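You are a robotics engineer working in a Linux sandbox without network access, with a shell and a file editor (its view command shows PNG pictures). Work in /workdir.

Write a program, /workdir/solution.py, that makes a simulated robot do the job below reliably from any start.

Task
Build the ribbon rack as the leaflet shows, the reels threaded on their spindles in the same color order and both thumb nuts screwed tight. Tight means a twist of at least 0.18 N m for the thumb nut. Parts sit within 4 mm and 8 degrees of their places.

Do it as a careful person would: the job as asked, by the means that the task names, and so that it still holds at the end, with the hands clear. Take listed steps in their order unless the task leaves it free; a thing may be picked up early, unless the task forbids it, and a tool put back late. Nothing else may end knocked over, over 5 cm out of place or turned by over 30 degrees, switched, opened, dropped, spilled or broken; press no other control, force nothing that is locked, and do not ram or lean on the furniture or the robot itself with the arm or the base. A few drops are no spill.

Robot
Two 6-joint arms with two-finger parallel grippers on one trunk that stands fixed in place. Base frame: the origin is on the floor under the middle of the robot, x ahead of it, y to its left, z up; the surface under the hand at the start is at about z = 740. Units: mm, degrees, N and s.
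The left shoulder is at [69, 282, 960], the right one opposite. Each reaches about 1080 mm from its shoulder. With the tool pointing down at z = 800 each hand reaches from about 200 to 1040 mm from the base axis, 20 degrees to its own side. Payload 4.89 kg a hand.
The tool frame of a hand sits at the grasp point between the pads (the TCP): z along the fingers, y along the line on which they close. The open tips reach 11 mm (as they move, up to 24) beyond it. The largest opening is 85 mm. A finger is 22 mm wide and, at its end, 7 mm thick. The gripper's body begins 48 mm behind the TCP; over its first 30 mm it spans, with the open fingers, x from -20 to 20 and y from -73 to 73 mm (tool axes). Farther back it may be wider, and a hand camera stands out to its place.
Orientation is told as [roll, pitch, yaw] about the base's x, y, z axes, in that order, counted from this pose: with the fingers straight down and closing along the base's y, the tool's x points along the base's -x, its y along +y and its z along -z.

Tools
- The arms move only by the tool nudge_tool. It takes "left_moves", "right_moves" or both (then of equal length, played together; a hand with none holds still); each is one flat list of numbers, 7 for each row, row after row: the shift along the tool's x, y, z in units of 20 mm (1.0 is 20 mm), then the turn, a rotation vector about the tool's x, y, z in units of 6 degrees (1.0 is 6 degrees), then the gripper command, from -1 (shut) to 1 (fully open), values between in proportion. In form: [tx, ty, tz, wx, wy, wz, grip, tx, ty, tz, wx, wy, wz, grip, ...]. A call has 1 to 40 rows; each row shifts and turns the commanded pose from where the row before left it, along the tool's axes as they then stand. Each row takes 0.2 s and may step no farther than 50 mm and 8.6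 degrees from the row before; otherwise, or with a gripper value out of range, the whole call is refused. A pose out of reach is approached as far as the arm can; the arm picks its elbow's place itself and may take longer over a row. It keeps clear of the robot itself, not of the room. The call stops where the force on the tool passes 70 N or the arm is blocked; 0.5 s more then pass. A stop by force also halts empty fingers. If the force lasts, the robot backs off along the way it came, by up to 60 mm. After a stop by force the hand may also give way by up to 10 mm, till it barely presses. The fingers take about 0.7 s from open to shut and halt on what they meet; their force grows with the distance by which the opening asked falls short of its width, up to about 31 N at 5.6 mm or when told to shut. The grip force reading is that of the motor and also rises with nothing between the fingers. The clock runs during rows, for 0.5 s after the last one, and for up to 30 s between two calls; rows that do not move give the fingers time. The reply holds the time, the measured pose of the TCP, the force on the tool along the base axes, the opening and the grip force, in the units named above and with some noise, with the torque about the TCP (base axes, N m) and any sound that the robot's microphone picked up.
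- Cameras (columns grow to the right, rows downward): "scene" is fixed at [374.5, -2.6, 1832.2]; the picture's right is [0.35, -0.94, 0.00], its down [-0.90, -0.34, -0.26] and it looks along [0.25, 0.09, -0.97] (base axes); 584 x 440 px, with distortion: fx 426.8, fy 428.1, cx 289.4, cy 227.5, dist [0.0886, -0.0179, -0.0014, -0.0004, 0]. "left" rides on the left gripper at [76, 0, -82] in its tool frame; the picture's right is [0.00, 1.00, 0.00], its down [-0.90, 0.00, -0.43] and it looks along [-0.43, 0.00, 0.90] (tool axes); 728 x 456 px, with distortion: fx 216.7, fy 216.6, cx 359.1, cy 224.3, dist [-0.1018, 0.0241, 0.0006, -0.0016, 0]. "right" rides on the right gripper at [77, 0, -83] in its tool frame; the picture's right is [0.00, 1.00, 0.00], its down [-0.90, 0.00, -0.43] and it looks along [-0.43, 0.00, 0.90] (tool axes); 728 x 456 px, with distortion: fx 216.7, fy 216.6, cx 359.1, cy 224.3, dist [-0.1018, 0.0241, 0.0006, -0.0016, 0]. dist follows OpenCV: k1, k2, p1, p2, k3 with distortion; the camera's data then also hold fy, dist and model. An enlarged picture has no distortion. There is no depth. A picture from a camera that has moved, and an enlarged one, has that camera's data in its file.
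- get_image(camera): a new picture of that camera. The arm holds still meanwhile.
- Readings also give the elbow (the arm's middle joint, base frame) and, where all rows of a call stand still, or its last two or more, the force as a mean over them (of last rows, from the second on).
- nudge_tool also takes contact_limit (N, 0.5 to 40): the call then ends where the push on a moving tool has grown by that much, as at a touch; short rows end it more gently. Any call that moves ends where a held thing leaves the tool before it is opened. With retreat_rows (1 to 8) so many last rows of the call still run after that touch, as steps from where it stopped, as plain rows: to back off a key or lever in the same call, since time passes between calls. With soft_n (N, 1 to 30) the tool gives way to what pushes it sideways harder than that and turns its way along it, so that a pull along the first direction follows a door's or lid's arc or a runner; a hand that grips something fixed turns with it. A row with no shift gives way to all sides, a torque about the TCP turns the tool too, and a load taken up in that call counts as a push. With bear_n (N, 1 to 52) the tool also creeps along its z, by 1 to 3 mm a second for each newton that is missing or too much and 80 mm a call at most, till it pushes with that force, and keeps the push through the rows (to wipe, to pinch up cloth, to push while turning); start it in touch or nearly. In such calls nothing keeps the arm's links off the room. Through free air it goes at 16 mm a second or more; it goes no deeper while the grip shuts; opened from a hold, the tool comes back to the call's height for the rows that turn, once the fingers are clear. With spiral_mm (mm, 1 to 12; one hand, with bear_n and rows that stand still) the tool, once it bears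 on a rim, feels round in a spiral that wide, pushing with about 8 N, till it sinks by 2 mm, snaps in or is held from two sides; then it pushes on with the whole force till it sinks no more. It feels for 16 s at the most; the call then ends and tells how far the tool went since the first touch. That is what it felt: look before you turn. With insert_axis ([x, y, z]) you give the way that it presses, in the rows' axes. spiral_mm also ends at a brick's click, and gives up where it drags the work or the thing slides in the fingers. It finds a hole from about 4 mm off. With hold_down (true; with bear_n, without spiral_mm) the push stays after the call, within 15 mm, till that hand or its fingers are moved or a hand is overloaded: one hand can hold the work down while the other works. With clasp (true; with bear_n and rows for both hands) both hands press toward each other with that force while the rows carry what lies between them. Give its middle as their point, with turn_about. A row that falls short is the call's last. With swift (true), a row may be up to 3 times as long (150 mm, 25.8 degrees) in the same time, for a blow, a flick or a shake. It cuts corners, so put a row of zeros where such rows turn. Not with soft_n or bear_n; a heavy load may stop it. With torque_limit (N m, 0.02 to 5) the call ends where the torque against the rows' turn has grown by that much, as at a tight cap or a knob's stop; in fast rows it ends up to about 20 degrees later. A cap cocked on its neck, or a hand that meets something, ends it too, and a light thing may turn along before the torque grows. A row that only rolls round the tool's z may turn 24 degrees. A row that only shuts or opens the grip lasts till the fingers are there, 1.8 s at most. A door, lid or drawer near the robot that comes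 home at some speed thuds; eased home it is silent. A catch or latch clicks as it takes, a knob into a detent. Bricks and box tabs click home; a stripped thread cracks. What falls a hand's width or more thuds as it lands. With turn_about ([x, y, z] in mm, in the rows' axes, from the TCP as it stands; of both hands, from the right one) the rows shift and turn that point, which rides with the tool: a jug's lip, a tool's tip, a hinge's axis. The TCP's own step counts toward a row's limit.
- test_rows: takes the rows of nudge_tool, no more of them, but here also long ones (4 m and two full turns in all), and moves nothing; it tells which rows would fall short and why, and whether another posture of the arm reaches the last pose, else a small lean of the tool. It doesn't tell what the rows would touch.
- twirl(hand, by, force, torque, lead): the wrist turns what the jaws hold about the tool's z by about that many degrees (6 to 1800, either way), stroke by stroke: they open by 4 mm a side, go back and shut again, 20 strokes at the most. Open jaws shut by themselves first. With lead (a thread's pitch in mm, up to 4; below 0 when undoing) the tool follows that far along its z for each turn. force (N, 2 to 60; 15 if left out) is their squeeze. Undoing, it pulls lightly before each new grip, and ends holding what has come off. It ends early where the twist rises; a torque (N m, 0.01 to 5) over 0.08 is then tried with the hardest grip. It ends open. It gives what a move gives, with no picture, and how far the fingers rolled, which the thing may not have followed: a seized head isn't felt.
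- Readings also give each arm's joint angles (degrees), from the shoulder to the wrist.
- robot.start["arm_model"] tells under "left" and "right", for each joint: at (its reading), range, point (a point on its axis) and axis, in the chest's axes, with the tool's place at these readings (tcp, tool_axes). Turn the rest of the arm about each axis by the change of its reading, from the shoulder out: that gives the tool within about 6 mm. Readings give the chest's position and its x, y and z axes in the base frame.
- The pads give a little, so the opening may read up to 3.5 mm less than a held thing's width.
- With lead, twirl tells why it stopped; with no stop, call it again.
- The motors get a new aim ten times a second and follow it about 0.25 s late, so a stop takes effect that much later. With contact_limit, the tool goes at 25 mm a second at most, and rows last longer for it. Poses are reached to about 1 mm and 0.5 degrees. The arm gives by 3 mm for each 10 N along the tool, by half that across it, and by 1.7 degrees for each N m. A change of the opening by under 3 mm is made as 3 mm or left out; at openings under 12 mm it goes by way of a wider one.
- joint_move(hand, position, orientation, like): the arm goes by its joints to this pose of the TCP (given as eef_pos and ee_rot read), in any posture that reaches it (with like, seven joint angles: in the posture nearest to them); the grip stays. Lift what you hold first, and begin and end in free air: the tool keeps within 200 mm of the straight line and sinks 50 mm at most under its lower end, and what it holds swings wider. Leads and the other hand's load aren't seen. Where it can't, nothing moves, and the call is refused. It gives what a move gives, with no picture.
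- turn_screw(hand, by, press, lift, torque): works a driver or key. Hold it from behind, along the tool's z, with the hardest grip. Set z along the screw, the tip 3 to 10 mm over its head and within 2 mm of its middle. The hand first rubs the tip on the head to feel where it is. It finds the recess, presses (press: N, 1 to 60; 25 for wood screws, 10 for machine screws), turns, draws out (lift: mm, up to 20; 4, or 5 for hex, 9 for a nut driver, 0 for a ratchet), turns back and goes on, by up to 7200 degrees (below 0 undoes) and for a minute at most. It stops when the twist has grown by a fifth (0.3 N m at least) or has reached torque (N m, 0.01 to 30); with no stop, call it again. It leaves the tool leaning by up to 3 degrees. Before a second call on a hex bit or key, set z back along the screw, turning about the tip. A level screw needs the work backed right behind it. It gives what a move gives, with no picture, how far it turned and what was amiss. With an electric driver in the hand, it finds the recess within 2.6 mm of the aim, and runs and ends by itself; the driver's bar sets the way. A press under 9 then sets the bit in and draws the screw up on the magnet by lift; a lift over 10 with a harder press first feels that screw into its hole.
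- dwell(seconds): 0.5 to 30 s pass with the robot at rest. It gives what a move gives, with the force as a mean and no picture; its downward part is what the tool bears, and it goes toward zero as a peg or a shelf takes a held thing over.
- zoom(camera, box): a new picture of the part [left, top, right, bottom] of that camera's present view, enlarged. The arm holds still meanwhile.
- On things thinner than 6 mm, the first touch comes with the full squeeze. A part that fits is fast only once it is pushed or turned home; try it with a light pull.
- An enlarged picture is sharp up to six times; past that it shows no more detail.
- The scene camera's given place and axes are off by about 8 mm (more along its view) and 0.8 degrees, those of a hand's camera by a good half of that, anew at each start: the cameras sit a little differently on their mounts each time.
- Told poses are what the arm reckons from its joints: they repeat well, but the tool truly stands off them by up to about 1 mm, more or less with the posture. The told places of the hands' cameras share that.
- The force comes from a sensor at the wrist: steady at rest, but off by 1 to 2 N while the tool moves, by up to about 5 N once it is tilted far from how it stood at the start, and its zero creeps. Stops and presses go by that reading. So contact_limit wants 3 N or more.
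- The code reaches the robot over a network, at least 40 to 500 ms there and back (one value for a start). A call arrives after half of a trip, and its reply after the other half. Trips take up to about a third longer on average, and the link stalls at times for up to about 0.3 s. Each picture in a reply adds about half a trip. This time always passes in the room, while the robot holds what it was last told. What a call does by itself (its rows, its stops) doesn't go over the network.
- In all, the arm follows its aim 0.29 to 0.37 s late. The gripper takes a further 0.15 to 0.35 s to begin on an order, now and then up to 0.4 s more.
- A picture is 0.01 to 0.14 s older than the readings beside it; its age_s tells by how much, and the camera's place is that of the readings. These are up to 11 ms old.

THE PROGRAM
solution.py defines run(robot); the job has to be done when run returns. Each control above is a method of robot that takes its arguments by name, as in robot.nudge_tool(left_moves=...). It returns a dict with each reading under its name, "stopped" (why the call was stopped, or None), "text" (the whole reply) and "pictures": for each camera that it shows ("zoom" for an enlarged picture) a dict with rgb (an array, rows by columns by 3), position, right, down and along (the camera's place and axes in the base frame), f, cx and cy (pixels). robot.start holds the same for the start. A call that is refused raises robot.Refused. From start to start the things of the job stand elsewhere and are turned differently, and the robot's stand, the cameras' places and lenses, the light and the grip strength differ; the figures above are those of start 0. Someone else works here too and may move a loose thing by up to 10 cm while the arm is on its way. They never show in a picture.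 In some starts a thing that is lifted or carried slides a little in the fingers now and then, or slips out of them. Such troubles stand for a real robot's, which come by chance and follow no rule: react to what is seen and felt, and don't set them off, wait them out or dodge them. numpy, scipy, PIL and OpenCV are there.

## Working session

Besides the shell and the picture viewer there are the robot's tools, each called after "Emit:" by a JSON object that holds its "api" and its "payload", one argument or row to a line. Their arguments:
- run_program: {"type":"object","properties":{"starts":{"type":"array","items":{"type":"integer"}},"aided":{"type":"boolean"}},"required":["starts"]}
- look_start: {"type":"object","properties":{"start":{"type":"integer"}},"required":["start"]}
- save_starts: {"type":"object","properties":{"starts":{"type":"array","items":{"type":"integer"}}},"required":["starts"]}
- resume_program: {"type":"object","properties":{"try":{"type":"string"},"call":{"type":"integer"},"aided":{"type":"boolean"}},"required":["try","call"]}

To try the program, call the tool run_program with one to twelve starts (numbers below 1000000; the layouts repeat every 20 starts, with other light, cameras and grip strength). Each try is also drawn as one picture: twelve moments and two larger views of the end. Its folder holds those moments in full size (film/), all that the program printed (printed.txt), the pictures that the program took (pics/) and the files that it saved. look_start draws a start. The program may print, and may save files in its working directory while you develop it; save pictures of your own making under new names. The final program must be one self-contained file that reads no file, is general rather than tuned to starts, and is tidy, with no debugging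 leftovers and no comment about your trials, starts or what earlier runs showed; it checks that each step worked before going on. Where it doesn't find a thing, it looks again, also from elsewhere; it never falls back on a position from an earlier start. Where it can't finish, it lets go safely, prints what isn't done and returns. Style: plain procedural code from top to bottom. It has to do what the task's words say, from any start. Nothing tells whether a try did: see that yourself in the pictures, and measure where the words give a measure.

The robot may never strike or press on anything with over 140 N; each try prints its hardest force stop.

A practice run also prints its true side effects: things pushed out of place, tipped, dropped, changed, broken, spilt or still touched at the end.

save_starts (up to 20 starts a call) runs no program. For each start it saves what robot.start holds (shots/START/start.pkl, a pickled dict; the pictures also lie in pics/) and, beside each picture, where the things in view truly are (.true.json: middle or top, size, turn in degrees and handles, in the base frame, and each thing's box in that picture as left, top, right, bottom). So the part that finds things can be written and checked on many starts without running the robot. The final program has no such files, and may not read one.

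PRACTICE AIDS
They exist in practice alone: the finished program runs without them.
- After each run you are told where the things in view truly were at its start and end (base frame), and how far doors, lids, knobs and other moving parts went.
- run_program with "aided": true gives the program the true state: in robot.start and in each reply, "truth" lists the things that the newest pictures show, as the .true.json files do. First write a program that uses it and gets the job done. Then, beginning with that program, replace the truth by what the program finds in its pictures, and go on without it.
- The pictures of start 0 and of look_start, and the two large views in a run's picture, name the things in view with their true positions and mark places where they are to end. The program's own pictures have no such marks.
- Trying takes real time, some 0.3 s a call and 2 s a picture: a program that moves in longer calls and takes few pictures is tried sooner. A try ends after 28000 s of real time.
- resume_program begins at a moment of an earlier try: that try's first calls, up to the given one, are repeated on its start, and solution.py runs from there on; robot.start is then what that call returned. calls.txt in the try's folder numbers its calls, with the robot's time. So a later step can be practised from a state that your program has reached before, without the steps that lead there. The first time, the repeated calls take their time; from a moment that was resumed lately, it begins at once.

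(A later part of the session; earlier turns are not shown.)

```bash
cd /workdir && cat src/40_motion.py src/50_survey.py
```

```text
# ---------------------------------------------------------------- the robot

HANDS = ("left", "right")
OTHER = {"left": "right", "right": "left"}
SIGN = {"left": 1, "right": -1}
world = {}


class Setback(Exception):
    """A step went wrong and can be tried again; the weight tells how much patience that costs."""

    def __init__(self, message, weight=1):
        super().__init__(message)
        self.weight = weight


def command(name, **arguments):
    """Calls one of the robot's controls and keeps its readings."""
    try:
        reply = getattr(world["robot"], name)(**arguments)
    except world["robot"].Refused as refusal:
        raise Setback(f"{name} was refused: {refusal}")
    if "left_eef_pos" in reply:
        world["reading"] = reply
    return reply


def read_pose(hand):
    pose = frame(world["reading"][hand + "_eef_pos"])
    pose[:3, :3] = Rotation.from_euler("xyz", world["reading"][hand + "_ee_rot"], degrees=True).as_matrix()
    return pose @ spin(y=180)


def read_gap(hand):
    return world["reading"][hand + "_finger_gap"]


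def arm_state(hand, pose):
    """For a tool pose: the arm's heading, its forearm's end from the shoulder, the tool's lean and its roll."""
    wrist = apply(pose, (0, 0, -242)) - world["shoulder"][hand]
    heading = np.arctan2(wrist[1], wrist[0]) + SIGN[hand] * np.arcsin(min(1, 134 / np.hypot(*wrist[:2])))
    normal = np.array([-np.sin(heading), np.cos(heading), 0])
    forearm = wrist - 100 * unit(np.cross(pose[:3, 2], normal))
    lean = turned_onto((0, 0, -1), pose[:3, 2])
    roll = (yaw_of(inverse(lean) @ pose @ spin(y=180)) - np.degrees(heading) + 180) % 360 - 180
    return np.degrees(heading), forearm - normal * (forearm @ normal), turn_of(lean), roll


def stretch(hand, pose):
    return np.linalg.norm(arm_state(hand, pose)[1])


def wrist_roll(hand, pose):
    return abs(arm_state(hand, pose)[3])


def reachable(hand, *poses):
    """Whether the arm gets to all these poses, with its wrist bent and its forearm clear of the wall on the right."""
    for pose in poses:
        heading, forearm, _, roll = arm_state(hand, pose)
        if not (230 < np.linalg.norm(forearm) < 808 and abs(roll) < 160 and abs((spin(z=-heading) @ pose)[1, 2]) < 0.94
                and world["shoulder"][hand][1] + forearm[1] > world["fence"]):
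            return False
    return True


def between(hand, start, end, step, turn, ease):
    """Poses along a straight line; the wrist rolls the way round that its joint allows."""
    (heading0, _, lean0, roll0), (heading1, _, lean1, roll1) = arm_state(hand, start), arm_state(hand, end)

    def pose_at(k):
        yaw = (1 - k) * (heading0 + roll0) + k * (heading1 + roll1)
        return frame((1 - k) * start[:3, 3] + k * end[:3, 3], (1 - k) * lean0 + k * lean1) @ hand_pose((0, 0, 0), yaw)

    swing = max(np.linalg.norm(turn_of(inverse(pose_at(k)) @ pose_at(k + 0.02))) for k in (0, 0.5, 0.98)) / 0.02
    ramp = 2 if ease else 0
    count = int(np.ceil(max(distance(start, end) / step, swing / turn, 1) - 1e-6)) + ramp
    speeds = np.minimum(np.minimum(np.arange(count), np.arange(count)[::-1]) + 1, ramp + 1)
    return [pose_at(k) for k in np.cumsum(speeds) / speeds.sum()]


def lose(hand):
    """Notes that the hand's part has fallen, and where to look for it first."""
    part, world["held"][hand] = world["held"][hand], None
    below = (read_pose(hand) @ part["grip"])[:2, 3] - part["pose"][:2, 3]
    world["things"].append(dict(part, pose=shift(*below) @ part["pose"], views=[], score=1.0))
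    world["fallen"] = [middle_of(world["things"][-1])]
    raise Setback(f"the {part['kind']} slipped out of the {hand} hand")


def lag(hand):
    """How far the hand is from its commanded pose, with a degree counted as 3 mm."""
    error = inverse(world["aim"][hand]) @ read_pose(hand)
    return max(np.linalg.norm(error[:3, 3]), 3 * np.linalg.norm(turn_of(error)))


def rows_for(hand, poses):
    """The rows that lead from the hand's commanded pose through these poses."""
    steps = [inverse(before) @ after for before, after in zip([world["aim"][hand], *poses], poses)]
    grip = world["opening"][hand] / 42.5 - 1
    return {hand + "_moves": [float(x) for step in steps for x in (*step[:3, 3] / 20, *turn_of(step) / 6, grip)]}


def path(hand, waypoints, step, turn, ease):
    """Poses along straight lines from the hand's commanded pose through the waypoints."""
    return [pose for start, end in zip([world["aim"][hand], *waypoints], waypoints)
            for pose in between(hand, start, end, step, turn, ease)]


def can_follow(hand, *waypoints):
    """Whether the robot reckons that the hand could go through these poses."""
    rows = rows_for(hand, path(hand, waypoints, 150, 20, ease=False))
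    return "fall short" not in command("test_rows", **rows)["text"]


def play(hand, poses, **options):
    """Sends the hand through these poses, one a row. Returns why it was stopped, or None."""
    for first in range(0, len(poses), 40):
        batch = poses[first:first + 40]
        reply = command("nudge_tool", **rows_for(hand, batch), **options)
        stopped, world["aim"][hand] = reply["stopped"], batch[-1]
        if "out of reach" in reply["text"] and lag(hand) > 5:
            stopped = "it is out of reach"
        if stopped or "bear_n" in options:
            # A touch or a push changes the commanded position, but not the commanded attitude.
            world["aim"][hand] = frame((read_pose(hand) - batch[-1])[:3, 3]) @ batch[-1]
            if not options or lag(hand) > 5:
                world["aim"][hand] = read_pose(hand)
        for holder, part in world["held"].items():
            if part and read_gap(holder) < max(part["gap"] - 5, part["gap"] / 3):
                lose(holder)
        if stopped:
            return stopped
    return None


def move(hand, *waypoints, step=40.0, turn=8.2, slack=5.0):
    """Moves through free air by way of these poses; the rows' drift is made up where it exceeds the slack."""
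    stopped = play(hand, path(hand, waypoints, step, turn, ease=True) + [waypoints[-1]])
    if not stopped and lag(hand) > slack:
        force = np.linalg.norm(command("dwell", seconds=1.0)[hand + "_ft_force"])
        short = lag(hand)
        if short > slack and force > 8:
            stopped = "it presses on something"
        elif short > slack:
            world["aim"][hand] = read_pose(hand)
            stopped = "it fell short" if short > 15 else play(hand, path(hand, waypoints[-1:], 10, 4, ease=True))
    if stopped:
        raise Setback(f"the {hand} hand did not get there: {stopped}")


def at_height(hand, pose, z):
    """The pose raised to this height, and drawn toward the shoulder as far as the arm's reach asks."""
    inward = unit((world["shoulder"][hand] - pose[:3, 3]) * [1, 1, 0])
    raised = [frame(k * inward + (0, 0, z - pose[2, 3])) @ pose for k in range(0, 100, 5)]
    return next((pose for pose in raised if stretch(hand, pose) < 810), raised[0])


def route(hand, goal, height):
    """Waypoints that lead up to this height at least, across, and down to the goal."""
    return [at_height(hand, pose, height) for pose in (world["aim"][hand], goal) if pose[2, 3] < height - 1] + [goal]


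def travel(hand, goal, height, step=40.0):
    move(hand, *route(hand, goal, height), step=step, slack=2.5)


def feel(hand, goal, limit, step=4.0):
    """Moves straight to the goal, but stops at a touch. Returns how far it still is from the goal."""
    stopped = play(hand, path(hand, [goal], step, 2, ease=False), contact_limit=limit)
    return max(distance(read_pose(hand), goal), 0.01) if stopped else 0.0


def set_opening(hand, opening):
    world["opening"][hand] = float(np.clip(opening, 0, 85))
    play(hand, [world["aim"][hand]])


# ---------------------------------------------------------------- the hands' cameras

def take_picture(hand, box=None):
    """A view from the hand's camera, enlarged to the box if there is one."""
    if box is None:
        picture = command("get_image", camera=hand)["pictures"][hand]
    else:
        picture = command("zoom", camera=hand, box=[int(x) for x in box])["pictures"]["zoom"]
    return make_view(hand, picture)


def make_view(hand, picture):
    """A picture with its camera's calibrated pose, and the tool's pose as the camera's place tells it."""
    told = frame(picture["position"])
    told[:3, :3] = Rotation.from_matrix(np.stack([picture[k] for k in ("right", "down", "along")], 1)).as_matrix()
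    mounts = world["mounts"][hand]
    mounts.append(inverse(read_pose(hand)) @ told)
    world["mount"][hand] = frame(np.median([m[:3, 3] for m in mounts], 0), np.median([turn_of(m) for m in mounts], 0))
    tool = told @ inverse(world["mount"][hand])
    return {"image": cv2.GaussianBlur(picture["rgb"].astype(np.float32), (0, 0), 0.7),
            "pose": told @ world["correction"][hand], "tool": tool, "hand": hand,
            "f": picture["f"], "fy": picture.get("fy", picture["f"]), "cx": picture["cx"], "cy": picture["cy"],
            "dist": picture.get("dist", np.zeros(5)), "blockers": [(gripper_shape(read_gap(hand)), tool)]}


def close_up(hand, points, margin):
    """An enlarged view that shows these base-frame points and a margin (mm) around them."""
    lens = dict(world["lens"][hand], pose=read_pose(hand) @ world["mount"][hand] @ world["correction"][hand])
    height, width = lens["image"].shape[:2]
    around = (np.reshape(points, (-1, 1, 3)) + margin * np.vstack([np.eye(3), -np.eye(3)])).reshape(-1, 3)
    pixels = np.clip(project(lens, around), 0, (width, height))
    half = np.array([width, height]) * np.clip((np.ptp(pixels, axis=0) / (width, height)).max(), 1 / 6, 0.8) / 2
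    middle = np.clip((pixels.min(0) + pixels.max(0)) / 2, half, (width, height) - half)
    return take_picture(hand, [*(middle - half), *(middle + half)])


def looking_at(point, away, yaw=0.0, pitch=0.0, slant=10.0):
    """The tool pose from which the camera sees the point from that far, at a slant from the tool's direction."""
    turned = hand_pose((0, 0, 0), yaw, pitch)
    sight = np.array([-np.sin(np.radians(slant)), 0, np.cos(np.radians(slant))])
    return frame(point) @ turned @ inverse(frame(world["mount"]["left"][:3, 3] + away * sight))


def begin(robot):
    """Notes what the start tells about the arms and their cameras."""
    world.clear()
    start = robot.start
    world.update(robot=robot, reading=start, mount={}, fence=-np.inf, mounts={hand: [] for hand in HANDS},
                 correction={hand: np.eye(4) for hand in HANDS})
    world["aim"] = {hand: read_pose(hand) for hand in HANDS}
    world["opening"] = {hand: 85.0 for hand in HANDS}
    world["shoulder"] = {hand: np.add(start["chest position"], start["arm_model"][hand]["point"][0]) for hand in HANDS}
    world["lens"] = {hand: make_view(hand, start["pictures"][hand]) for hand in HANDS}


# ---------------------------------------------------------------- finding the things

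def leanings(hand, point):
    """Ever larger turns about the point, that bring a hand over it toward its shoulder or off the wall."""
    outward = unit((point - world["shoulder"][hand]) * [1, 1, 0])
    return [about(point, lean * np.cross(way, (0, 0, 1))) for lean in range(0, 56, 4)
            for way in (outward, (0, -1, 0), unit(outward - (0, 1, 0)))]


def viewpoint(hand, point, away, yaw=0.0, pitch=0.0, slant=10.0, tilt=(0, 0, 0)):
    """A pose over all the things to look at the point from; it leans as far as the arm's reach asks."""
    for leaning in leanings(hand, point):
        for more in range(0, 200, 10):
            pose = leaning @ about(point, tilt) @ looking_at(point, away + more, yaw, pitch, slant)
            if pose[2, 3] > world["mat"] + 130:
                if reachable(hand, pose):
                    return pose
                break
    raise Setback(f"the {hand} hand cannot look at {np.round(point)}")


def park(hand):
    """Takes the hand out of the other one's way."""
    goal = hand_pose((430, SIGN[hand] * 390, world["mat"] + 240))
    if distance(world["aim"][hand], goal) > 5:
        travel(hand, goal, world["mat"] + 170)


def seek_base(view, height, centre, size, yaws):
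    """The best place (score, pose) for the base, which an uncalibrated camera may show well off its height."""
    hits = [hit for off in range(-24, 25, 8)
            for hit in search(view, SHAPES["base"], np.eye(4), height + off, centre, size, yaws)[:1]]
    return max(hits, key=lambda hit: hit[0], default=(0, None))


def spot_base():
    """The rough pose of the base, from the first pictures or else from new ones."""
    views, top = list(world["lens"].values()), world["mat"] + 22
    for place in (None, (650, 100), (650, -150), (500, 0), (800, 0), (650, 350), (650, -400)):
        if place:
            hand = "left" if place[1] >= 0 else "right"
            park(OTHER[hand])
            travel(hand, viewpoint(hand, (*place, world["mat"]), 400), world["mat"] + 240)
            views = [take_picture(hand)]
        yaws = np.arange(-180, 180, 3) if place else np.arange(-20, 21, 2)
        score, pose = max((seek_base(view, top, view["tool"][:2, 3] + (80, 0), 400, yaws) for view in views),
                          key=lambda hit: hit[0])
        if score > (0.5 if place else 0.58):
            return shift(z=top - pose[2, 3]) @ pose
    raise Setback("the base is nowhere to be seen")


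def calibrate(hand, base):
    """Finds how the hand's camera truly sits, from views of the base. Returns the base's pose."""
    shape = SHAPES["base"]
    corners = [corner for corner, _ in shape["lines"][:4]]
    world["correction"][hand] = np.eye(4)
    views, seen = [], []
    for away, yaw, pitch in ((330, 0, 8), (230, 0, -22), (240, -80, 20), (225, 0, 12), (240, 80, 20), (235, 80, -15)):
        travel(hand, viewpoint(hand, base[:3, 3], away, SIGN[hand] * yaw, pitch), base[2, 3] + 120)
        view = close_up(hand, apply(base, corners), 20)
        score, pose = seek_base(view, base[2, 3], base[:2, 3], 180, yaw_of(base) + np.arange(-4, 5))
        if score:
            pose, share = fit([view], shape, pose, (4, 4, 8, 0.5, 0.5, 1), 8)
            pose, share = fit([view], shape, pose, (2, 2, 2, 0.5, 0.5, 0.5), 3)
            if share > 0.7:
                views.append(view)
                seen.append(pose)
    if len(views) < 5:
        raise Setback(f"the {hand} camera did not see the base well")

    def arrange(q):
        pose = base @ frame(q[6:9], (0, 0, q[9]))
        return [(view, shape, view["pose"] @ inverse(view["pose"] @ frame(q[:3], q[3:6])) @ pose) for view in views]

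    def misfit(q):
        return np.ravel([apply(entry[2], corners) - apply(fitted, corners) for entry, fitted in zip(arrange(q), seen)])

    rough = least_squares(misfit, np.zeros(10)).x
    fine, hits = solve(lambda q: arrange(rough + q), [2, 2, 3, 0.4, 0.4, 0.4, 2, 2, 2, 0.5], 3)
    if np.concatenate(hits).mean() < 0.8:
        raise Setback(f"the views of the {hand} camera do not agree")
< truncated lines 318-412 >
...(ring + 1) / (white + 1)
    return {name: np.hypot(np.linalg.norm(unit(taken) - unit(1 - np.array(colour))),
                           0.4 * (np.linalg.norm(taken) - np.linalg.norm(1 - np.array(colour))))
            for name, colour in RIBBONS.items()}


def looks_like(kind, view, pose):
    """Whether the colours at this pose suit such a part, or are too washed out to tell."""
    along = np.linspace(-1, 1, 9)[:, None] * [1, 0, 0]
    body = core_points(SHAPES[kind])
    probes = {"reel": (circle(10.5), circle(20)), "hoop": (35 * along,) * 2,
              "nut": (circle(8.5, -4.7), circle(0.8, -14 * (pose[2, 2] < 0))),
              "spindle": (np.vstack([30 * along + (50, 0, 0), 30 * along - (50, 0, 0)]), 10 * along)}
    first, second = (colour_at(view, pose, points) for points in probes.get(kind, (body, body)))
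    if first is None or second is None:
        return False
    if second.min() > WASHED_OUT or kind not in ("reel", "nut") and second.max() > 248:
        return True
    red, yellow = tint(view, first)
    if kind == "reel" and pose[2, 2] < 0.5:
        before, ribbon, after = (colour_at(view, shift(z=26) @ pose, 5 * along + (x, 0, -11)) for x in (-42, 0, 42))
        return all(beside is not None and np.abs(np.log((beside + 8) / (ribbon + 8))).max() > 0.25
                   for beside in (before, after)) if ribbon is not None else False
    if kind == "reel":
        return (first / (second + 1)).max() > 1.06
    if kind == "nut":
        return red + yellow > 0.7 or (abs(pose[2, 2]) > 0.5 and first.sum() > 1.1 * second.sum())
    if kind == "spindle":
        return first[1] > 1.15 * second[1] and tint(view, second).sum() > 0.25
    if kind == "keeper":
        return red > 0.1 and red > 0.7 * yellow
    return red + yellow > (0.3 if kind == "hoop" else 0.15)


def shows_face(view, pose):
    """Whether the view shows a reel's face at this pose: a white ring all round inside a coloured one."""
    cosine = unit(apply(inverse(pose), view["pose"][:3, 3]) + (0, 0, 11))[2]
    white, ring = (sample(view, project(view, apply(pose, circle(radius, -22 * (cosine < 0))))[None])[0].min(1)
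                   for radius in (10.5, 20))
    return abs(cosine) > 0.25 and np.percentile(white, 25) > 1.08 * np.percentile(ring, 75)


def over_mat(view, points):
    """The share of these points under which the view shows the mat's colour."""
    colours = sample(view, project(view, points * [1, 1, 0] + [0, 0, world["mat"]])[None])[0]
    return np.mean(tint(view, colours).sum(1) < 0.25)


def in_own_axes(attitude, spread):
    """Turns a spread along some axes into one along the axes of a thing that has this attitude among them."""
    return np.sqrt(np.square(np.reshape(spread, (2, 3))) @ attitude[:3, :3] ** 2).ravel()


def settle(views, shape, pose, blockers):
    """Fits a shape that rests on the mat, on the table beside it or on something else, level or leaning.

    Returns the share of its outline that fits, less a doubt about odd ways to rest, its pose and that pose's spread."""
    hull = apply(pose, hull_points(shape)) - pose[:3, 3]
    on_mat = over_mat(views[0], pose[:3, 3] + hull + 9 * unit(hull * [1, 1, 0])) > 0.8
    sight, stereo = unit(pose[:3, 3] - views[0]["pose"][:3, 3]), len(views) > 1
    level, leaning, steep = (in_own_axes(spin(z=-yaw_of(pose)) @ pose, spread) for spread in (LEVEL, LEANING, STEEP))
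    trials = [(0, level, 0)] + [(8, level, 0.02), (4, leaning, 0.07)] * (stereo or not on_mat)
    trials += [(-3, leaning, 0.1), (-12, leaning, 0.1)] + [(sink, steep, 0.1) for sink in (-10, 8)] * stereo
    if 0.1 < abs(pose[2, 2]) < 0.9:
        trials = [(sink, leaning, 0.07) for sink in (0, 5, -5)]
    best = (0, None, None)
    for sink, spread, doubt in trials:
        if best[0] < (0.88 if sink > 0 or stereo else 0.7) - doubt:
            fitted = frame(sight * sink / -sight[2]) @ pose
            if spread is steep:
                for reach in (14, 8):
                    fitted, _ = fit(views, shape, fitted, steep, reach, blockers)
                spread = leaning
            fitted, share = fit(views, shape, fitted, spread, 4, blockers)
            best = max(best, (share - doubt, fitted, spread), key=lambda trial: trial[0])
    for _ in range(2 * (stereo and best[0] > 0.5 and (best[2] is leaning or best[0] < 0.8))):
        fitted, share = fit(views, shape, best[1], 2 * leaning, 4, blockers)
        best = max(best, (share - 0.07, fitted, leaning), key=lambda trial: trial[0])
    return best


def out_of_sight(view, shape, pose):
    """The share of a shape's outline that lies behind the rack or outside the view."""
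    points = apply(pose, outline(shape, apply(inverse(pose), view["pose"][:3, 3]), 3.0)[0])
    return np.mean(behind(view, points, rack_parts(), 0.8) | ~in_picture(view, project(view, points), 3))


def candidates(view, kind, stance, floor, centre, size):
    """The likeliest places (score, pose) of such a part in this stance on a floor, within the square."""
    attitude, height, band, yaws = stance
    shape = SHAPES[kind]
    count = 1 if band < 2 else int(np.ceil(size / 60))
    steps = (2 * np.arange(count) + 1 - count) * size / count
    hits = [hit for x in steps for y in steps for hit in search(
        view, shape, attitude, floor + height, centre[:2] + (x, y), size / count + 30 * (count > 1), yaws, band)]
    hits = [(score, pose) for score, pose in sorted(hits, key=lambda hit: -hit[0])
            if score > 0.4 and looks_like(kind, view, pose) and outside_rack(kind, pose)
            and (floor == world["mat"] or over_base(apply(pose, core_points(shape).mean(0))))]
    return [hit for hit in hits if hit[0] > 0.5 * hits[0][0]][:10 if kind == "reel" and band < 2 else 4]


def detect(views, kind, centre, size, as_delivered=False):
    """The things of this kind that the views show within the square around the centre, the surest first."""
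    view, base, found = views[0], world["base"][:3, 3], []
    areas = [(world["mat"], centre, size)]
    if not as_delivered and np.abs(centre[:2] - base[:2]).max() < size + 80:
        floors = (base[2], base[2] + RACK_HEIGHT) if world["built"] else (base[2],)
        areas += [(floor, centre, size) if size < 130 else (floor, base, 130) for floor in floors]
    for stance in STANCES[kind][:1 if as_delivered else None]:
        for score, pose in (hit for area in areas for hit in candidates(view, kind, stance, *area)):
            share, pose, spread = settle(views, SHAPES[kind], pose, rack_parts())
            if share < 0.35 or not outside_rack(kind, pose):
                continue
            faced = kind == "reel" and any(shows_face(each, pose) for each in views)
            share += 0.12 * faced - 0.6 * max(out_of_sight(view, SHAPES[kind], pose) - 0.2, 0)
            if share > 0.47 and (faced or kind != "reel" or pose[2, 2] > 0.6):
                slant = np.hypot(*unit(pose[:3, 3] - view["pose"][:3, 3])[:2])
                found.append({"kind": kind, "pose": pose, "spread": spread, "share": share, "reels": {},
                              "score": (score + 3 * share) / 4 - 0.1 * slant, "views": views[:2 * len(views) - 2],
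                              "misfit": ribbon_misfit(views, pose) if kind == "reel" and pose[2, 2] > 0.6 else None})
    return sorted(found, key=lambda thing: -thing["score"])


def overlap(thing, other):
    return any(gap_to(SHAPES[a["kind"]], a["pose"], apply(b["pose"], core_points(SHAPES[b["kind"]]))) < 2
               for a, b in ((thing, other), (other, thing)))


def remember(found):
    """Adds things to those that lie about; one gives way to a surer one of its kind, or a much surer other one."""
    kept = []
    for thing in sorted(world["things"] + found, key=lambda thing: -thing["score"]):
        rivals = [other for other in kept if other["kind"] == thing["kind"] or other["score"] > thing["score"] + 0.12]
        if thing["score"] > 0.5 and not any(overlap(thing, other) for other in rivals):
            kept.append(thing)
    world["things"] = kept


def survey(hand, spot, kinds, as_delivered=False):
    """Looks down on this spot (from the base's middle) for things of these kinds."""
    point = world["base"][:3, 3] + (*spot, -22)
    make_room(hand, point)
    travel(hand, viewpoint(hand, point, 320, 0, 10), world["mat"] + 150)
    view = take_picture(hand)
    found = [thing for kind in kinds for thing in detect([view], kind, point + (-30, 0, 0), 250, as_delivered)]
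    # Only a setback can have left a loose part on the rack.
    remember([thing for thing in found if world["retrying"] or not on_rack(middle_of(thing))])


def make_room(hand, point):
    """Sends the other hand aside if it is near the point."""
    other = OTHER[hand]
    pose = world["aim"][other]
    short = 290 - SIGN[other] * (pose[1, 3] - point[1])
    if short > 0 and not world["held"][other]:
        park(other)
        pose = world["aim"][other]
        short = 290 - SIGN[other] * (pose[1, 3] - point[1])
    aside = [shift(y=SIGN[other] * way) @ pose for way in np.arange(short, 0, -20)]
    aside = [pose for pose in aside if reachable(other, pose)]
    if aside:
        move(other, aside[0], step=30)


def on_rim(thing):
    return thing["kind"] in ("reel", "nut") and abs(thing["pose"][2, 2]) < 0.71


def middle_of(thing):
    return apply(thing["pose"], hull_points(SHAPES[thing["kind"]]).mean(0))


def tries_at(thing):
    """How often a look at this thing's place has come to nothing since the last part was gripped."""
    return sum(np.linalg.norm(place - middle_of(thing)) < 20 for place in world["tried"])


def likeliest(kind, colour, least=0.0):
    """The known thing that most likely is the part asked for, or None; one that has fallen goes before its twin."""
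    things = [thing for thing in world["things"] if thing["kind"] == kind and tries_at(thing) < 3]
    if colour:
        lying = [thing for thing in things if thing["misfit"]]
        wanted = [name for name in RIBBONS if name not in threaded()]
        costs = np.array([[thing["misfit"][name] - thing["score"] for name in wanted] for thing in lying])
        pairs = zip(*linear_sum_assignment(costs.reshape(len(lying), len(wanted))))
        things = [lying[i] for i, j in pairs if wanted[j] == colour] or [t for t in things if not t["misfit"]]

    def promise(thing):
        fallen = any(np.linalg.norm(place - middle_of(thing)) < 130 for place in world["fallen"])
        return thing["score"] - 0.1 * on_rim(thing) - 0.08 * tries_at(thing) + 0.3 * (fallen and not in_holder(thing))

    return max((thing for thing in things if promise(thing) > least), key=promise, default=None)


def forget(thing):
    world["things"] = [other for other in world["things"] if other is not thing]


def examine(hand, thing):
    """A close look at a thing, from above and from across it, and from elsewhere on another try.

    Returns the thing as it is, or None if it is not there."""
    kind, along, tries = thing["kind"], thing["pose"][:3, 0], tries_at(thing)
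    hull = apply(thing["pose"], hull_points(SHAPES[kind]))
    point, size = hull.mean(0), np.ptp(hull, axis=0).max()
    heading = arm_state(hand, hand_pose(point))[0] + 40 * SIGN[hand] * (tries == 2)
    inward = np.sign(np.cross(along, (0, 0, 1)) @ (np.array([0, 0.5 * world["shoulder"][hand][1], 0]) - point))
    forget(thing)
    world["tried"].append(point)
    make_room(hand, point)
    views = []
    for tilt in ((28, -20, 36)[tries] * inward * along, (0, 0, 0)):
        travel(hand, viewpoint(hand, point, 140 + 0.5 * size, heading, 8, 5, tilt), world["mat"] + 135)
        views.insert(0, close_up(hand, hull, 18 + 8 * tries))
    found = []
    for order in (views, views[::-1]):
        if not found or found[0]["share"] < 0.95:
            found += [other for other in detect(order, kind, point, 25 + 0.5 * size)
                      if other["share"] > 0.72 - 0.03 * tries and np.linalg.norm((middle_of(other) - point)[:2]) < 22]
            found = sorted(found, key=lambda other: -other["share"])[:1]
    if not found or on_rim(found[0]) and abs(found[0]["pose"][:3, 0] @ along) < 0.7:
        remember(found or detect([take_picture(hand)], kind, point, 150))
        return None
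    if not on_rim(found[0]):
        world["tried"].pop()
    world["things"] = [other for other in world["things"] if not overlap(other, found[0])] + found
    return found[0]


def room_at(points, spared):
    """The distance from these points to the nearest thing but the spared one."""
    parts = [(SHAPES[thing["kind"]], thing["pose"]) for thing in world["things"]
             if thing is not spared and thing["score"] > 0.65] + world["holders"] + rack_parts()
    low = points[points[:, 2] < max(world["mat"] + 115, points[0, 2] + 1)]
    return min([gap_to(*part, low) for part in parts if np.linalg.norm(part[1][:3, 3] - low[0]) < 250], default=99)


def locate(kind, colour, choose_hand):
    """Finds a part that lies ready to be gripped, and looks at it closely. Returns the hand that looked and it.

    It tries the places that it knows, then surveys the table spot by spot, and at last tries the doubtful places."""
    left_free = not world["held"]["left"]
    surveys = [(spot, 0.62, 3) for spot in SEARCH_SPOTS if left_free or spot[1] <= 200]
    for spot, least, looks in [(None, 0.5, 6), *surveys, (None, 0.35, 10)]:
        if spot:
            survey("left" if left_free and spot[1] > -60 else "right", spot, [kind])
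        for _ in range(looks):
            known = likeliest(kind, colour, least)
            if not known:
                break
            hand = choose_hand(middle_of(known))
            thing = examine(hand, known)
            if thing and on_rim(thing):
                lay_flat(hand, thing)
            elif thing and (not colour or thing is likeliest(kind, colour)):
                return hand, thing
    world["tried"] = []
    raise Setback(f"no {colour + ' ' if colour else ''}{kind} was found", weight=4)


def find_base(hand, yaw=0.0):
    """Measures the base anew, from above, with whatever the hand holds."""
    shape = SHAPES["base"]
    corners = [corner for corner, _ in shape["lines"][:4]]
    for _ in range(3):
        base = world["base"]
        point = apply(base, (-10, 0, 0))
        make_room(hand, point)
        pose = viewpoint(hand, point, 265, yaw_of(base) + yaw, 0, 2 if world["held"][hand] else 10)
        travel(hand, pose, world["mat"] + 185, step=30)
        view = close_up(hand, apply(base, corners), 12)
        blockers = rack_parts()[1:] + held_parts(hand)
        base, share = fit([view], shape, base, (2, 2, 0.7, 0, 0, 0.7), 5, blockers)
        if share > 0.72:
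            world["base"] = base
            return view
        hits = search(take_picture(hand), shape, np.eye(4), base[2, 3], base[:2, 3], 290,
                      yaw_of(base) + np.arange(-60, 61, 2))
        if hits:
            world["base"] = hits[0][1]
    raise Setback("the base cannot be made out")
```

```bash
cd /workdir && sed -n 78,182p src/50_survey.py
```

```text
    def misfit(q):
        return np.ravel([apply(entry[2], corners) - apply(fitted, corners) for entry, fitted in zip(arrange(q), seen)])

    rough = least_squares(misfit, np.zeros(10)).x
    fine, hits = solve(lambda q: arrange(rough + q), [2, 2, 3, 0.4, 0.4, 0.4, 2, 2, 2, 0.5], 3)
    if np.concatenate(hits).mean() < 0.8:
        raise Setback(f"the views of the {hand} camera do not agree")
    q = rough + fine
    world["correction"][hand] = frame(q[:3], q[3:6])
    return base @ frame(q[6:9], (0, 0, q[9]))


def gap_to(shape, pose, points):
    """The distance from the nearest of the points to the shape's solids (below zero inside)."""
    points = apply(inverse(pose), points)
    beyond = [np.maximum(low - points, points - high) for low, high in shape["boxes"]]
    for axis, centre, radius, half in shape["rods"]:
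        offset = points - centre
        beyond.append(np.stack([np.linalg.norm(np.delete(offset, axis, 1), axis=1) - radius,
                                np.abs(offset[:, axis]) - half], 1))
    return min((np.linalg.norm(np.maximum(b, 0), axis=1) + np.minimum(b.max(1), 0)).min() for b in beyond)


def core_points(shape):
    """A few points well inside the shape's solids."""
    points = [low + k * (high - low) for low, high in shape["boxes"] for k in (0.3, 0.5, 0.7)]
    for axis, centre, radius, half in shape["rods"]:
        size = np.where(np.arange(3) == axis, half, radius)
        points += [centre + 0.6 * size * way for way in np.vstack([np.eye(3), -np.eye(3)])]
    return np.array(points)


def hull_points(shape):
    """The corners of boxes round the shape's solids."""
    boxes = list(shape["boxes"])
    for axis, centre, radius, half in shape["rods"] + [(*ring, 0) for ring in shape["rings"]]:
        size = np.where(np.arange(3) == axis, half, radius)
        boxes.append((centre - size, centre + size))
    return np.array([np.where(corner, low, high) for low, high in boxes for corner in np.ndindex(2, 2, 2)])


def rack_parts():
    """Shapes and poses of the base and of what is built onto it."""
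    return [piece for kind, place, reels in [("base", np.eye(4), {}), *world["built"].values()]
            for piece in pieces(kind, world["base"] @ place, reels)]


def pieces(kind, pose, reels):
    """Shapes and poses of a part and of the reels (colour: the x of its middle) that hang on it."""
    return [(SHAPES[kind], pose)] + [(SHAPES["reel"], shift(z=-1.5) @ pose @ shift(x + 11) @ spin(y=90))
                                     for x in reels.values()]


def held_parts(*hands):
    """Shapes and poses of what these hands hold."""
    return [piece for hand, part in world["held"].items() if part and hand in hands
            for piece in pieces(part["kind"], read_pose(hand) @ part["grip"], part["reels"])]


def threaded():
    """The colours of the reels that hang on a spindle, in the rack or in a hand."""
    loads = [reels for _, _, reels in world["built"].values()]
    loads += [part["reels"] for part in world["held"].values() if part]
    return [colour for reels in loads for colour in reels]


def over_base(point):
    return gap_to(SHAPES["base"], world["base"], [(*point[:2], world["base"][2, 3])]) < 15


def on_rack(point):
    return over_base(point) and point[2] > world["base"][2, 3]


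def in_rack(points, depth):
    """Whether any of the points lies that deep inside a part of the rack."""
    return any(gap_to(shape, place, points) < -depth for shape, place in rack_parts())


def outside_rack(kind, pose):
    """Whether such a part could be at this pose without being built in or set on a stud, or inside another."""
    taken = [place for shape, place in rack_parts() if shape is SHAPES[kind]]
    if kind == "nut" and pose[2, 2] > 0.98:
        taken += [world["base"] @ place for _, place in world["started"].values()]
    return not in_rack(apply(pose, core_points(SHAPES[kind])), 2) and all(distance(at, pose) > 15 for at in taken)


def in_holder(thing):
    """Whether a thing stands in the holder that it came in."""
    pose = thing["pose"]
    return (thing["kind"] in HOLDERS and pose[2, 2] > 0.9 and pose[2, 3] > world["mat"] + 13
            and distance(pose, world["base"]) > 130)


def ribbon_misfit(views, pose):
    """How far a reel's ring is from each ribbon colour, by the light it takes from the reel's least glaring white."""
    seen = [(colour_at(view, pose, circle(10.5)), colour_at(view, pose, circle(20))) for view in views]
    seen = [pair for pair in seen if pair[0] is not None and pair[1] is not None]
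    if not seen:
        return None
    white, ring = min(seen, key=lambda pair: max(pair[0].max(), 235))
    taken = 1 - (ring + 1) / (white + 1)
    return {name: np.hypot(np.linalg.norm(unit(taken) - unit(1 - np.array(colour))),
                           0.4 * (np.linalg.norm(taken) - np.linalg.norm(1 - np.array(colour))))
            for name, colour in RIBBONS.items()}
```

```bash
cd /workdir && cat src/60_handling.py src/90_run.py
```

```text
# ---------------------------------------------------------------- picking and placing

def grip_pose(kind, roll, yaw, pitch, end=1):
    """The tool's pose in the frame of a part that it grips."""
    width, _, (x, y, z) = GRIPS[kind][roll]
    return frame((end * x, y, z), (roll, 0, 0)) @ hand_pose((0, 0, 0), yaw, pitch) @ shift(z=-tip_depth(width))


def gets_to(hand, places, grip):
    """Whether the hand can bring a part in this grip to one of the places, if there are any."""
    return not places or any(reachable(hand, place @ grip, shift(z=50) @ place @ grip) for place in places)


def spare_grips(kind, roll):
    """Grips (cost, pose) anywhere along a part and at any lean, good enough to move it to a free spot."""
    width, _, (_, y, z) = GRIPS[kind][roll]
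    yaws = (0, 180) if kind in SPARE_SPOTS else range(0, 360, 30)
    leans = min(24, 500 / (width + 8)) * np.linspace(-1, 1, 5)
    grips = []
    for x, yaw, pitch, lean in product(SPARE_SPOTS.get(kind, [0]), yaws, (-20, 0, 20), leans):
        tips = hand_pose((0, 0, (width / 2 + 10) * np.radians(abs(lean))), yaw, pitch) @ spin(x=lean)
        grips.append(((abs(x) + abs(pitch) + 2 * abs(lean)) / 20,
                      frame((x, y, z), (roll, 0, 0)) @ tips @ shift(z=-tip_depth(width))))
    return grips


def fingertips(pose, opening):
    return apply(pose, [(0, side * (opening / 2 + 4), tip_depth(opening)) for side in (-1, 1)])


def choose_grip(hand, thing, grips, opening):
    """Of the grips (cost, pose in the thing's frame) a handy one or None, and the room that the fingers have in it."""
    options, gripper = [(np.inf, None, -np.inf)], gripper_points(opening)
    for cost, grip in grips:
        pose = thing["pose"] @ grip
        if reachable(hand, pose, shift(z=60) @ pose):
            points, tips = apply(pose, gripper), fingertips(pose, opening)
            blocked = sum(np.linalg.norm(tips - tip, axis=1).min() < 12 for tip in world["blocked"])
            room = min(room_at(points, thing), 8) - 3 * blocked
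            sunk = world["mat"] + 1 - points[:, 2].min()
            if sunk > 0:
                cost += 8 * over_mat(thing["views"][0], points[points[:, 2] < world["mat"] + 4]) + max(sunk - 8, 0)
            cost += wrist_roll(hand, pose) / 60 + 6 * abs(pose[2, 1]) - room - 2 * min(room, 0)
            options.append((cost, grip, room))
    return min(options, key=lambda option: option[0])[1:]


def grasp(hand, thing, roll, grip, leeway=0.0):
    """Shuts the fingers on a thing and checks that they hold it; a round thing gets its x along the pads."""
    width, opening, _ = GRIPS[thing["kind"]][roll]
    set_opening(hand, 0)
    if not max(width - 4.5 - leeway, 1.5) < read_gap(hand) < width + 2.5 + leeway:
        set_opening(hand, opening)
        raise Setback(f"the fingers missed the {thing['kind']}")
    if not SHAPES[thing["kind"]]["free"][5]:
        grip = spin(z=-yaw_of(grip @ spin(y=180))) @ grip
    world["held"][hand] = dict(thing, roll=roll, grip=inverse(grip), gap=read_gap(hand), setbacks=0)


def pick(hand, thing, grips, roll=0):
    """Takes a thing that has been examined, and lifts it; one that is hemmed in is only moved to a free spot."""
    kind, shape = thing["kind"], SHAPES[thing["kind"]]
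    width, opening, spot = GRIPS[kind][roll]
    thing["score"] -= 0.1
    grip, room = choose_grip(hand, thing, grips, opening)
    hemmed_in = room < -3 and not on_rim(thing) and (bool(world["blocked"]) or not in_holder(thing))
    if hemmed_in:
        grip, _ = choose_grip(hand, thing, spare_grips(kind, roll), opening)
    if grip is None or in_rack(apply(thing["pose"] @ grip, gripper_points(opening)), 5):
        world["tried"].append(middle_of(thing))
        raise Setback(f"the {kind} is out of the {hand} hand's reach")
    up = (thing["pose"] @ spin(x=roll))[:3, 2]
    hull = apply(thing["pose"], hull_points(shape))
    depth = (hull @ up).max() - apply(thing["pose"], spot) @ up
    world["opening"][hand] = min(opening + 20 * (room > 3), 85)
    travel(hand, frame((depth + 24) * up) @ thing["pose"] @ grip, world["mat"] + 135)
    near = close_up(hand, hull, 6)
    blockers = rack_parts() + world["holders"] + pieces(kind, thing["pose"], thing["reels"])[1:]
    pose, _ = fit(thing["views"] + [near], shape, thing["pose"], thing["spread"], 4, blockers)
    if fit([near], shape, pose, (0.7, 0.7, 0.3, 0, 0, 0), 2, blockers)[1] < 0.5:
        raise Setback(f"the {kind} is no longer where it was")
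    floor = np.clip(apply(pose, hull_points(shape))[:, 2].min(), world["mat"] - 8, world["mat"])
    sunk = floor + 0.8 - apply(pose @ grip, gripper_points(width))[:, 2].min()
    grip = inverse(pose) @ shift(z=max(sunk, 0)) @ pose @ grip
    goal = world["aim"][hand] @ inverse(near["tool"]) @ pose @ grip
    world["opening"][hand] = opening
    move(hand, frame((depth + 8) * up) @ goal)
    short = feel(hand, goal, 6)
    if short > max(0.3 * depth, 2.5):
        world["blocked"] += list(fingertips(goal, opening))
        raise Setback(f"the fingers met something on the way to the {kind}")
    if short:
        move(hand, shift(z=1.2) @ world["aim"][hand])
    grasp(hand, dict(thing, pose=pose), roll, inverse(pose) @ read_pose(hand), 8 * hemmed_in)
    forget(thing)
    world.update(blocked=[], tried=[], fallen=[])
    if in_holder(thing):
        world["holders"].append((HOLDERS[kind], pose))
    move(hand, shift(z=30) @ world["aim"][hand], step=12)
    if hemmed_in:
        put_down(hand)
        raise Setback(f"the {kind} was hemmed in")


def fit_held(views, part, pose, spread, reach, blockers):
    """Fits a held part, and the reels that may slide along it; the other arm may place them a little differently.

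    Returns the share that fits, the part's pose in each view, the reels and their shares."""
    free = np.flatnonzero(SHAPES[part["kind"]]["free"])
    foreign = [view["hand"] != views[0]["hand"] for view in views]

    def unpack(q):
        six = np.zeros(6)
        six[free] = q[:len(free)]
        reels = {colour: x + slid for (colour, x), slid in zip(part["reels"].items(), q[len(free):])}
        return [shift(*q[-3:] * other) @ pose @ frame(six[:3], six[3:]) for other in foreign], reels

    def arrange(q):
        poses, reels = unpack(q)
        return [(view, *piece) for view, at in zip(views, poses) for piece in pieces(part["kind"], at, reels)]

    spreads = [*spread[free]] + [max(reach / 2, 1.5)] * len(part["reels"]) + [ARMS_APART] * 3 * any(foreign)
    q, hits = solve(arrange, spreads, reach, blockers)
    count = 1 + len(part["reels"])
    shares = {colour: np.concatenate(hits[k::count] + [[0.6]]).mean() for k, colour in enumerate(part["reels"], 1)}
    return (np.concatenate(hits).mean(), *unpack(q), shares)


def measure_held(hand, both=False):
    """Finds how the held part sits in the fingers now, with one camera or both.

    Returns the part's pose; with both cameras, as the other arm reckons it."""
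    part = world["held"][hand]
    hull = np.vstack([apply(pose, hull_points(shape)) for shape, pose in held_parts(hand)])
    views = [close_up(camera, hull, 8) for camera in (hand, OTHER[hand])[:1 + both]]
    tool, depth = views[0]["tool"], -GRIPS[part["kind"]][0][2][2]
    trials = [(0, 2, 0.15, 0), (0, 4, 1, 0.04), (0, 9, 3, 0.06)]
    trials += [(slid, 6, 2, 0.08) for slid in (*range(9, depth, 7), -9)]
    best = (0.55, None)
    for slid, reach, loose, doubt in trials[both:]:
        if best[0] < (0.94 if both else 0.88) - doubt:
            along, sway = 0.6 if part["kind"] == "spindle" else 2.5, 3 if part["kind"] == "hoop" else 0.7
            give = (along * loose, 1, 2.5 * loose, sway, 3 * loose, 1)
            share, *result = fit_held(views, part, tool @ shift(z=slid) @ part["grip"], in_own_axes(part["grip"], give),
                                      reach, views[0]["blockers"] + held_parts(OTHER[hand]))
            best = max(best, (share - doubt, (loose, *result)), key=lambda trial: trial[0])
    if not best[1]:
        raise Setback(f"the {part['kind']} cannot be made out in the fingers")
    loose, poses, _, part["seen"] = best[1]
    if part["kind"] == "reel":
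        part["misfit"] = ribbon_misfit(views, poses[0])
    if loose >= 1:
        part["grip"] = inverse(tool) @ poses[0]
    return poses[-1]


def line_up(hand, target, tolerance, both=False):
    """Brings the held part to the target pose, by what the cameras show. Returns the pose that it has then."""
    part = world["held"][hand]
    hull = hull_points(SHAPES[part["kind"]])
    move(hand, target @ inverse(part["grip"]), step=20, turn=7)
    for attempt in range(4):
        pose = measure_held(hand, both)
        error = apply(target, hull) - apply(pose, hull)
        if attempt == 3 or np.all(np.abs(error) < tolerance):
            return pose
        goal = target @ inverse(pose) @ world["aim"][hand]
        move(hand, shift(z=3) @ goal, goal, step=10)


def lower(hand, pose, seat, limit=5.0):
    """Lowers the held part from its pose till it rests. Returns how far over the seat it came to rest."""
    start = read_pose(hand)[2, 3]
    drop = pose[2, 3] - seat[2, 3]
    feel(hand, shift(z=-drop - 2.5) @ world["aim"][hand], limit, 1.3)
    return drop - (start - read_pose(hand)[2, 3])


def let_go(hand, rise=45.0):
    """Opens the fingers round the held part and draws them straight back."""
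    part, world["held"][hand] = world["held"][hand], None
    set_opening(hand, GRIPS[part["kind"]][part["roll"]][1])
    move(hand, world["aim"][hand] @ shift(z=-rise), step=15)


def feel_round(hand, width):
    """Bears on the rim that the held part has caught on and feels round for the way in. Returns how far it sank."""
    start = read_pose(hand)
    play(hand, [world["aim"][hand]] * 2, bear_n=4, spiral_mm=width, insert_axis=(-start[2, :3]).tolist())
    return start[2, 3] - read_pose(hand)[2, 3]


def insert(hand, seat, hover, tolerance=(0.7, 0.6, 1.5)):
    """Lowers the held part into its seat from so high above it, and feels round for the way in where it catches."""
    for width in (2, 3):
        high = lower(hand, line_up(hand, shift(z=hover) @ seat, tolerance), seat)
        if high >= 4:
            high -= feel_round(hand, width)
        if high < 4:
            return
        move(hand, shift(z=hover - high + 2) @ world["aim"][hand], step=10)
    raise Setback(f"the {world['held'][hand]['kind']} does not go home")


def carry(hand, target):
    """Carries the held part over the rack to above the target."""
    part = world["held"][hand]
    hang = read_pose(hand)[2, 3] - min(apply(pose, hull_points(shape))[:, 2].min() for shape, pose in held_parts(hand))
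    make_room(hand, target[:3, 3])
    travel(hand, target @ inverse(part["grip"]), world["mat"] + 112 + max(hang, 25), step=30)


def ways_of(kind):
    return ANY_WAY if kind in ("nut", "reel") else EITHER_WAY


def facing(hand, place, turns):
    """Of a place's equal attitudes (turns), the one that suits the hand with the part as it is held."""
    grip = inverse(world["held"][hand]["grip"])
    options = [place @ turn for turn in turns if gets_to(hand, [place @ turn], grip)]
    if not options:
        raise Setback(f"the {hand} hand does not reach the place")
    return min(options, key=lambda pose: wrist_roll(hand, pose @ grip))


def gauge(hand):
    """Measures the held part with both cameras, the other hand's looking at its flank."""
    other = OTHER[hand]
    pose = facing(hand, frame(world["base"][:3, 3] + (-120, 0, 135)), EITHER_WAY)
    carry(hand, pose)
    travel(other, viewpoint(other, pose[:3, 3], 290, 0, 8, 8, (-50 * SIGN[other], 0, 0)), world["mat"] + 200, step=30)
    measure_held(hand, both=True)
    park(other)


def put_down(hand):
    """Lays the held part on a free spot of the mat; one that stood on its rim is tilted, so that it settles flat."""
    part = world["held"][hand]
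    attitude = hand_pose((0, 0, 0), 0, 40) @ part["grip"] if on_rim(part) else spin(x=-part["roll"])
    hull = np.vstack([apply(pose, hull_points(shape)) for shape, pose in pieces(part["kind"], attitude, part["reels"])])
    turns = [turn @ attitude for turn in ways_of(part["kind"])]

    def merit(place):
        return (gets_to(hand, [place @ turn for turn in turns], inverse(part["grip"])),
                min(room_at(apply(place, np.vstack([hull, hull / 2])), None), 60))

    places = [frame(world["base"][:3, 3] + (x, SIGN[hand] * y, -22 - hull[:, 2].min()), (0, 0, yaw))
              for x, y, yaw in product(range(-130, 40, 20), range(190, 380, 20), range(0, 180, 30))]
    rest = facing(hand, max(places, key=merit), turns)
    carry(hand, shift(z=110) @ rest)
    feel(hand, shift(z=-12) @ rest @ inverse(part["grip"]), 5)
    let_go(hand)
    world["things"].append(dict(part, pose=rest, views=[], score=1.0))
    world["offered"].clear()


def lay_flat(hand, thing):
    """Takes a reel or a nut that stands on its rim across that rim, and lays it down, its top up if it can."""
    pose = thing["pose"]
    thing["pose"] = pose @ spin(z=np.degrees(np.arctan2(-pose[2, 0], pose[2, 1])))
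    grips = [((pitch + abs(lean)) / 10, spin(z=lean) @ grip_pose(thing["kind"], -90, yaw, pitch))
             for yaw in (90, 270) for pitch in (-25, -12, 0) for lean in range(-24, 25, 12)]
    pick(hand, thing, [(cost + 4 * (thing["kind"] == "nut" and grip[2, 0] < 0), grip) for cost, grip in grips], -90)
    put_down(hand)


# ---------------------------------------------------------------- the job

def back_off():
    """Takes both hands up, clear of the things."""
    for hand in ("right", "left"):
        if not world["held"][hand]:
            set_opening(hand, max(world["opening"][hand], 35))
        if hand in world["way out"]:
            move(hand, world["way out"].pop(hand), step=10)
        if world["aim"][hand][2, 3] < world["mat"] + 130:
            move(hand, at_height(hand, world["aim"][hand], world["mat"] + 135), step=15)


def persist(step, *arguments):
    """Does a step, and again after each setback while there is headway. Returns the last setback if it fails."""
    failures = []
    while True:
        world["retrying"] = bool(failures)
        try:
            if failures:
                back_off()
            for hand, part in world["held"].items():
                if part and (on_rim(part) or part["setbacks"] == 2 and part["kind"] != "spindle"):
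                    put_down(hand)
            return step(*arguments)
        except Setback as setback:
            for part in filter(None, world["held"].values()):
                part["setbacks"] += 1
            failures += [len(threaded())] * setback.weight
            if failures.count(failures[-1]) > PATIENCE:
                return setback


def clear_away():
    """Lays down what the hands still hold, and takes them away from the rack."""
    for hand in ("right", "left"):
        if world["held"][hand]:
            put_down(hand)
        park(hand)


def run(robot):
    """Does the leaflet's steps in their order; where one cannot be done, it lets go and tells what is left."""
    begin(robot)
    world.update({"mat": MAT_HEIGHT, "mat colour": {}, "things": [], "holders": [], "built": {}, "offered": {},
                  "started": {}, "blocked": [], "tried": [], "fallen": [], "way out": {},
                  "held": {hand: None for hand in HANDS}})
    steps = [("finding the kit", prepare),
             ("the right side", fit_side, "right"), ("the left side", fit_side, "left"),
             ("the back spindle", fit_spindle, "back"), ("the front spindle", fit_spindle, "front"),
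             ("the right keeper strip", fit_keeper, "right"), ("the left keeper strip", fit_keeper, "left"),
             ("the right thumb nut", fit_nut, "right"), ("the left thumb nut", fit_nut, "left"),
             ("the guide hoop", fit_hoop)]
    for done, (_, *step) in enumerate(steps):
        setback = persist(*step)
        if setback:
            print(f"Stopped, as {setback}. Not done: {', '.join(name for name, *_ in steps[done:])}.")
            persist(back_off)
            break
    else:
        print("The ribbon rack is built.")
    persist(clear_away)
```

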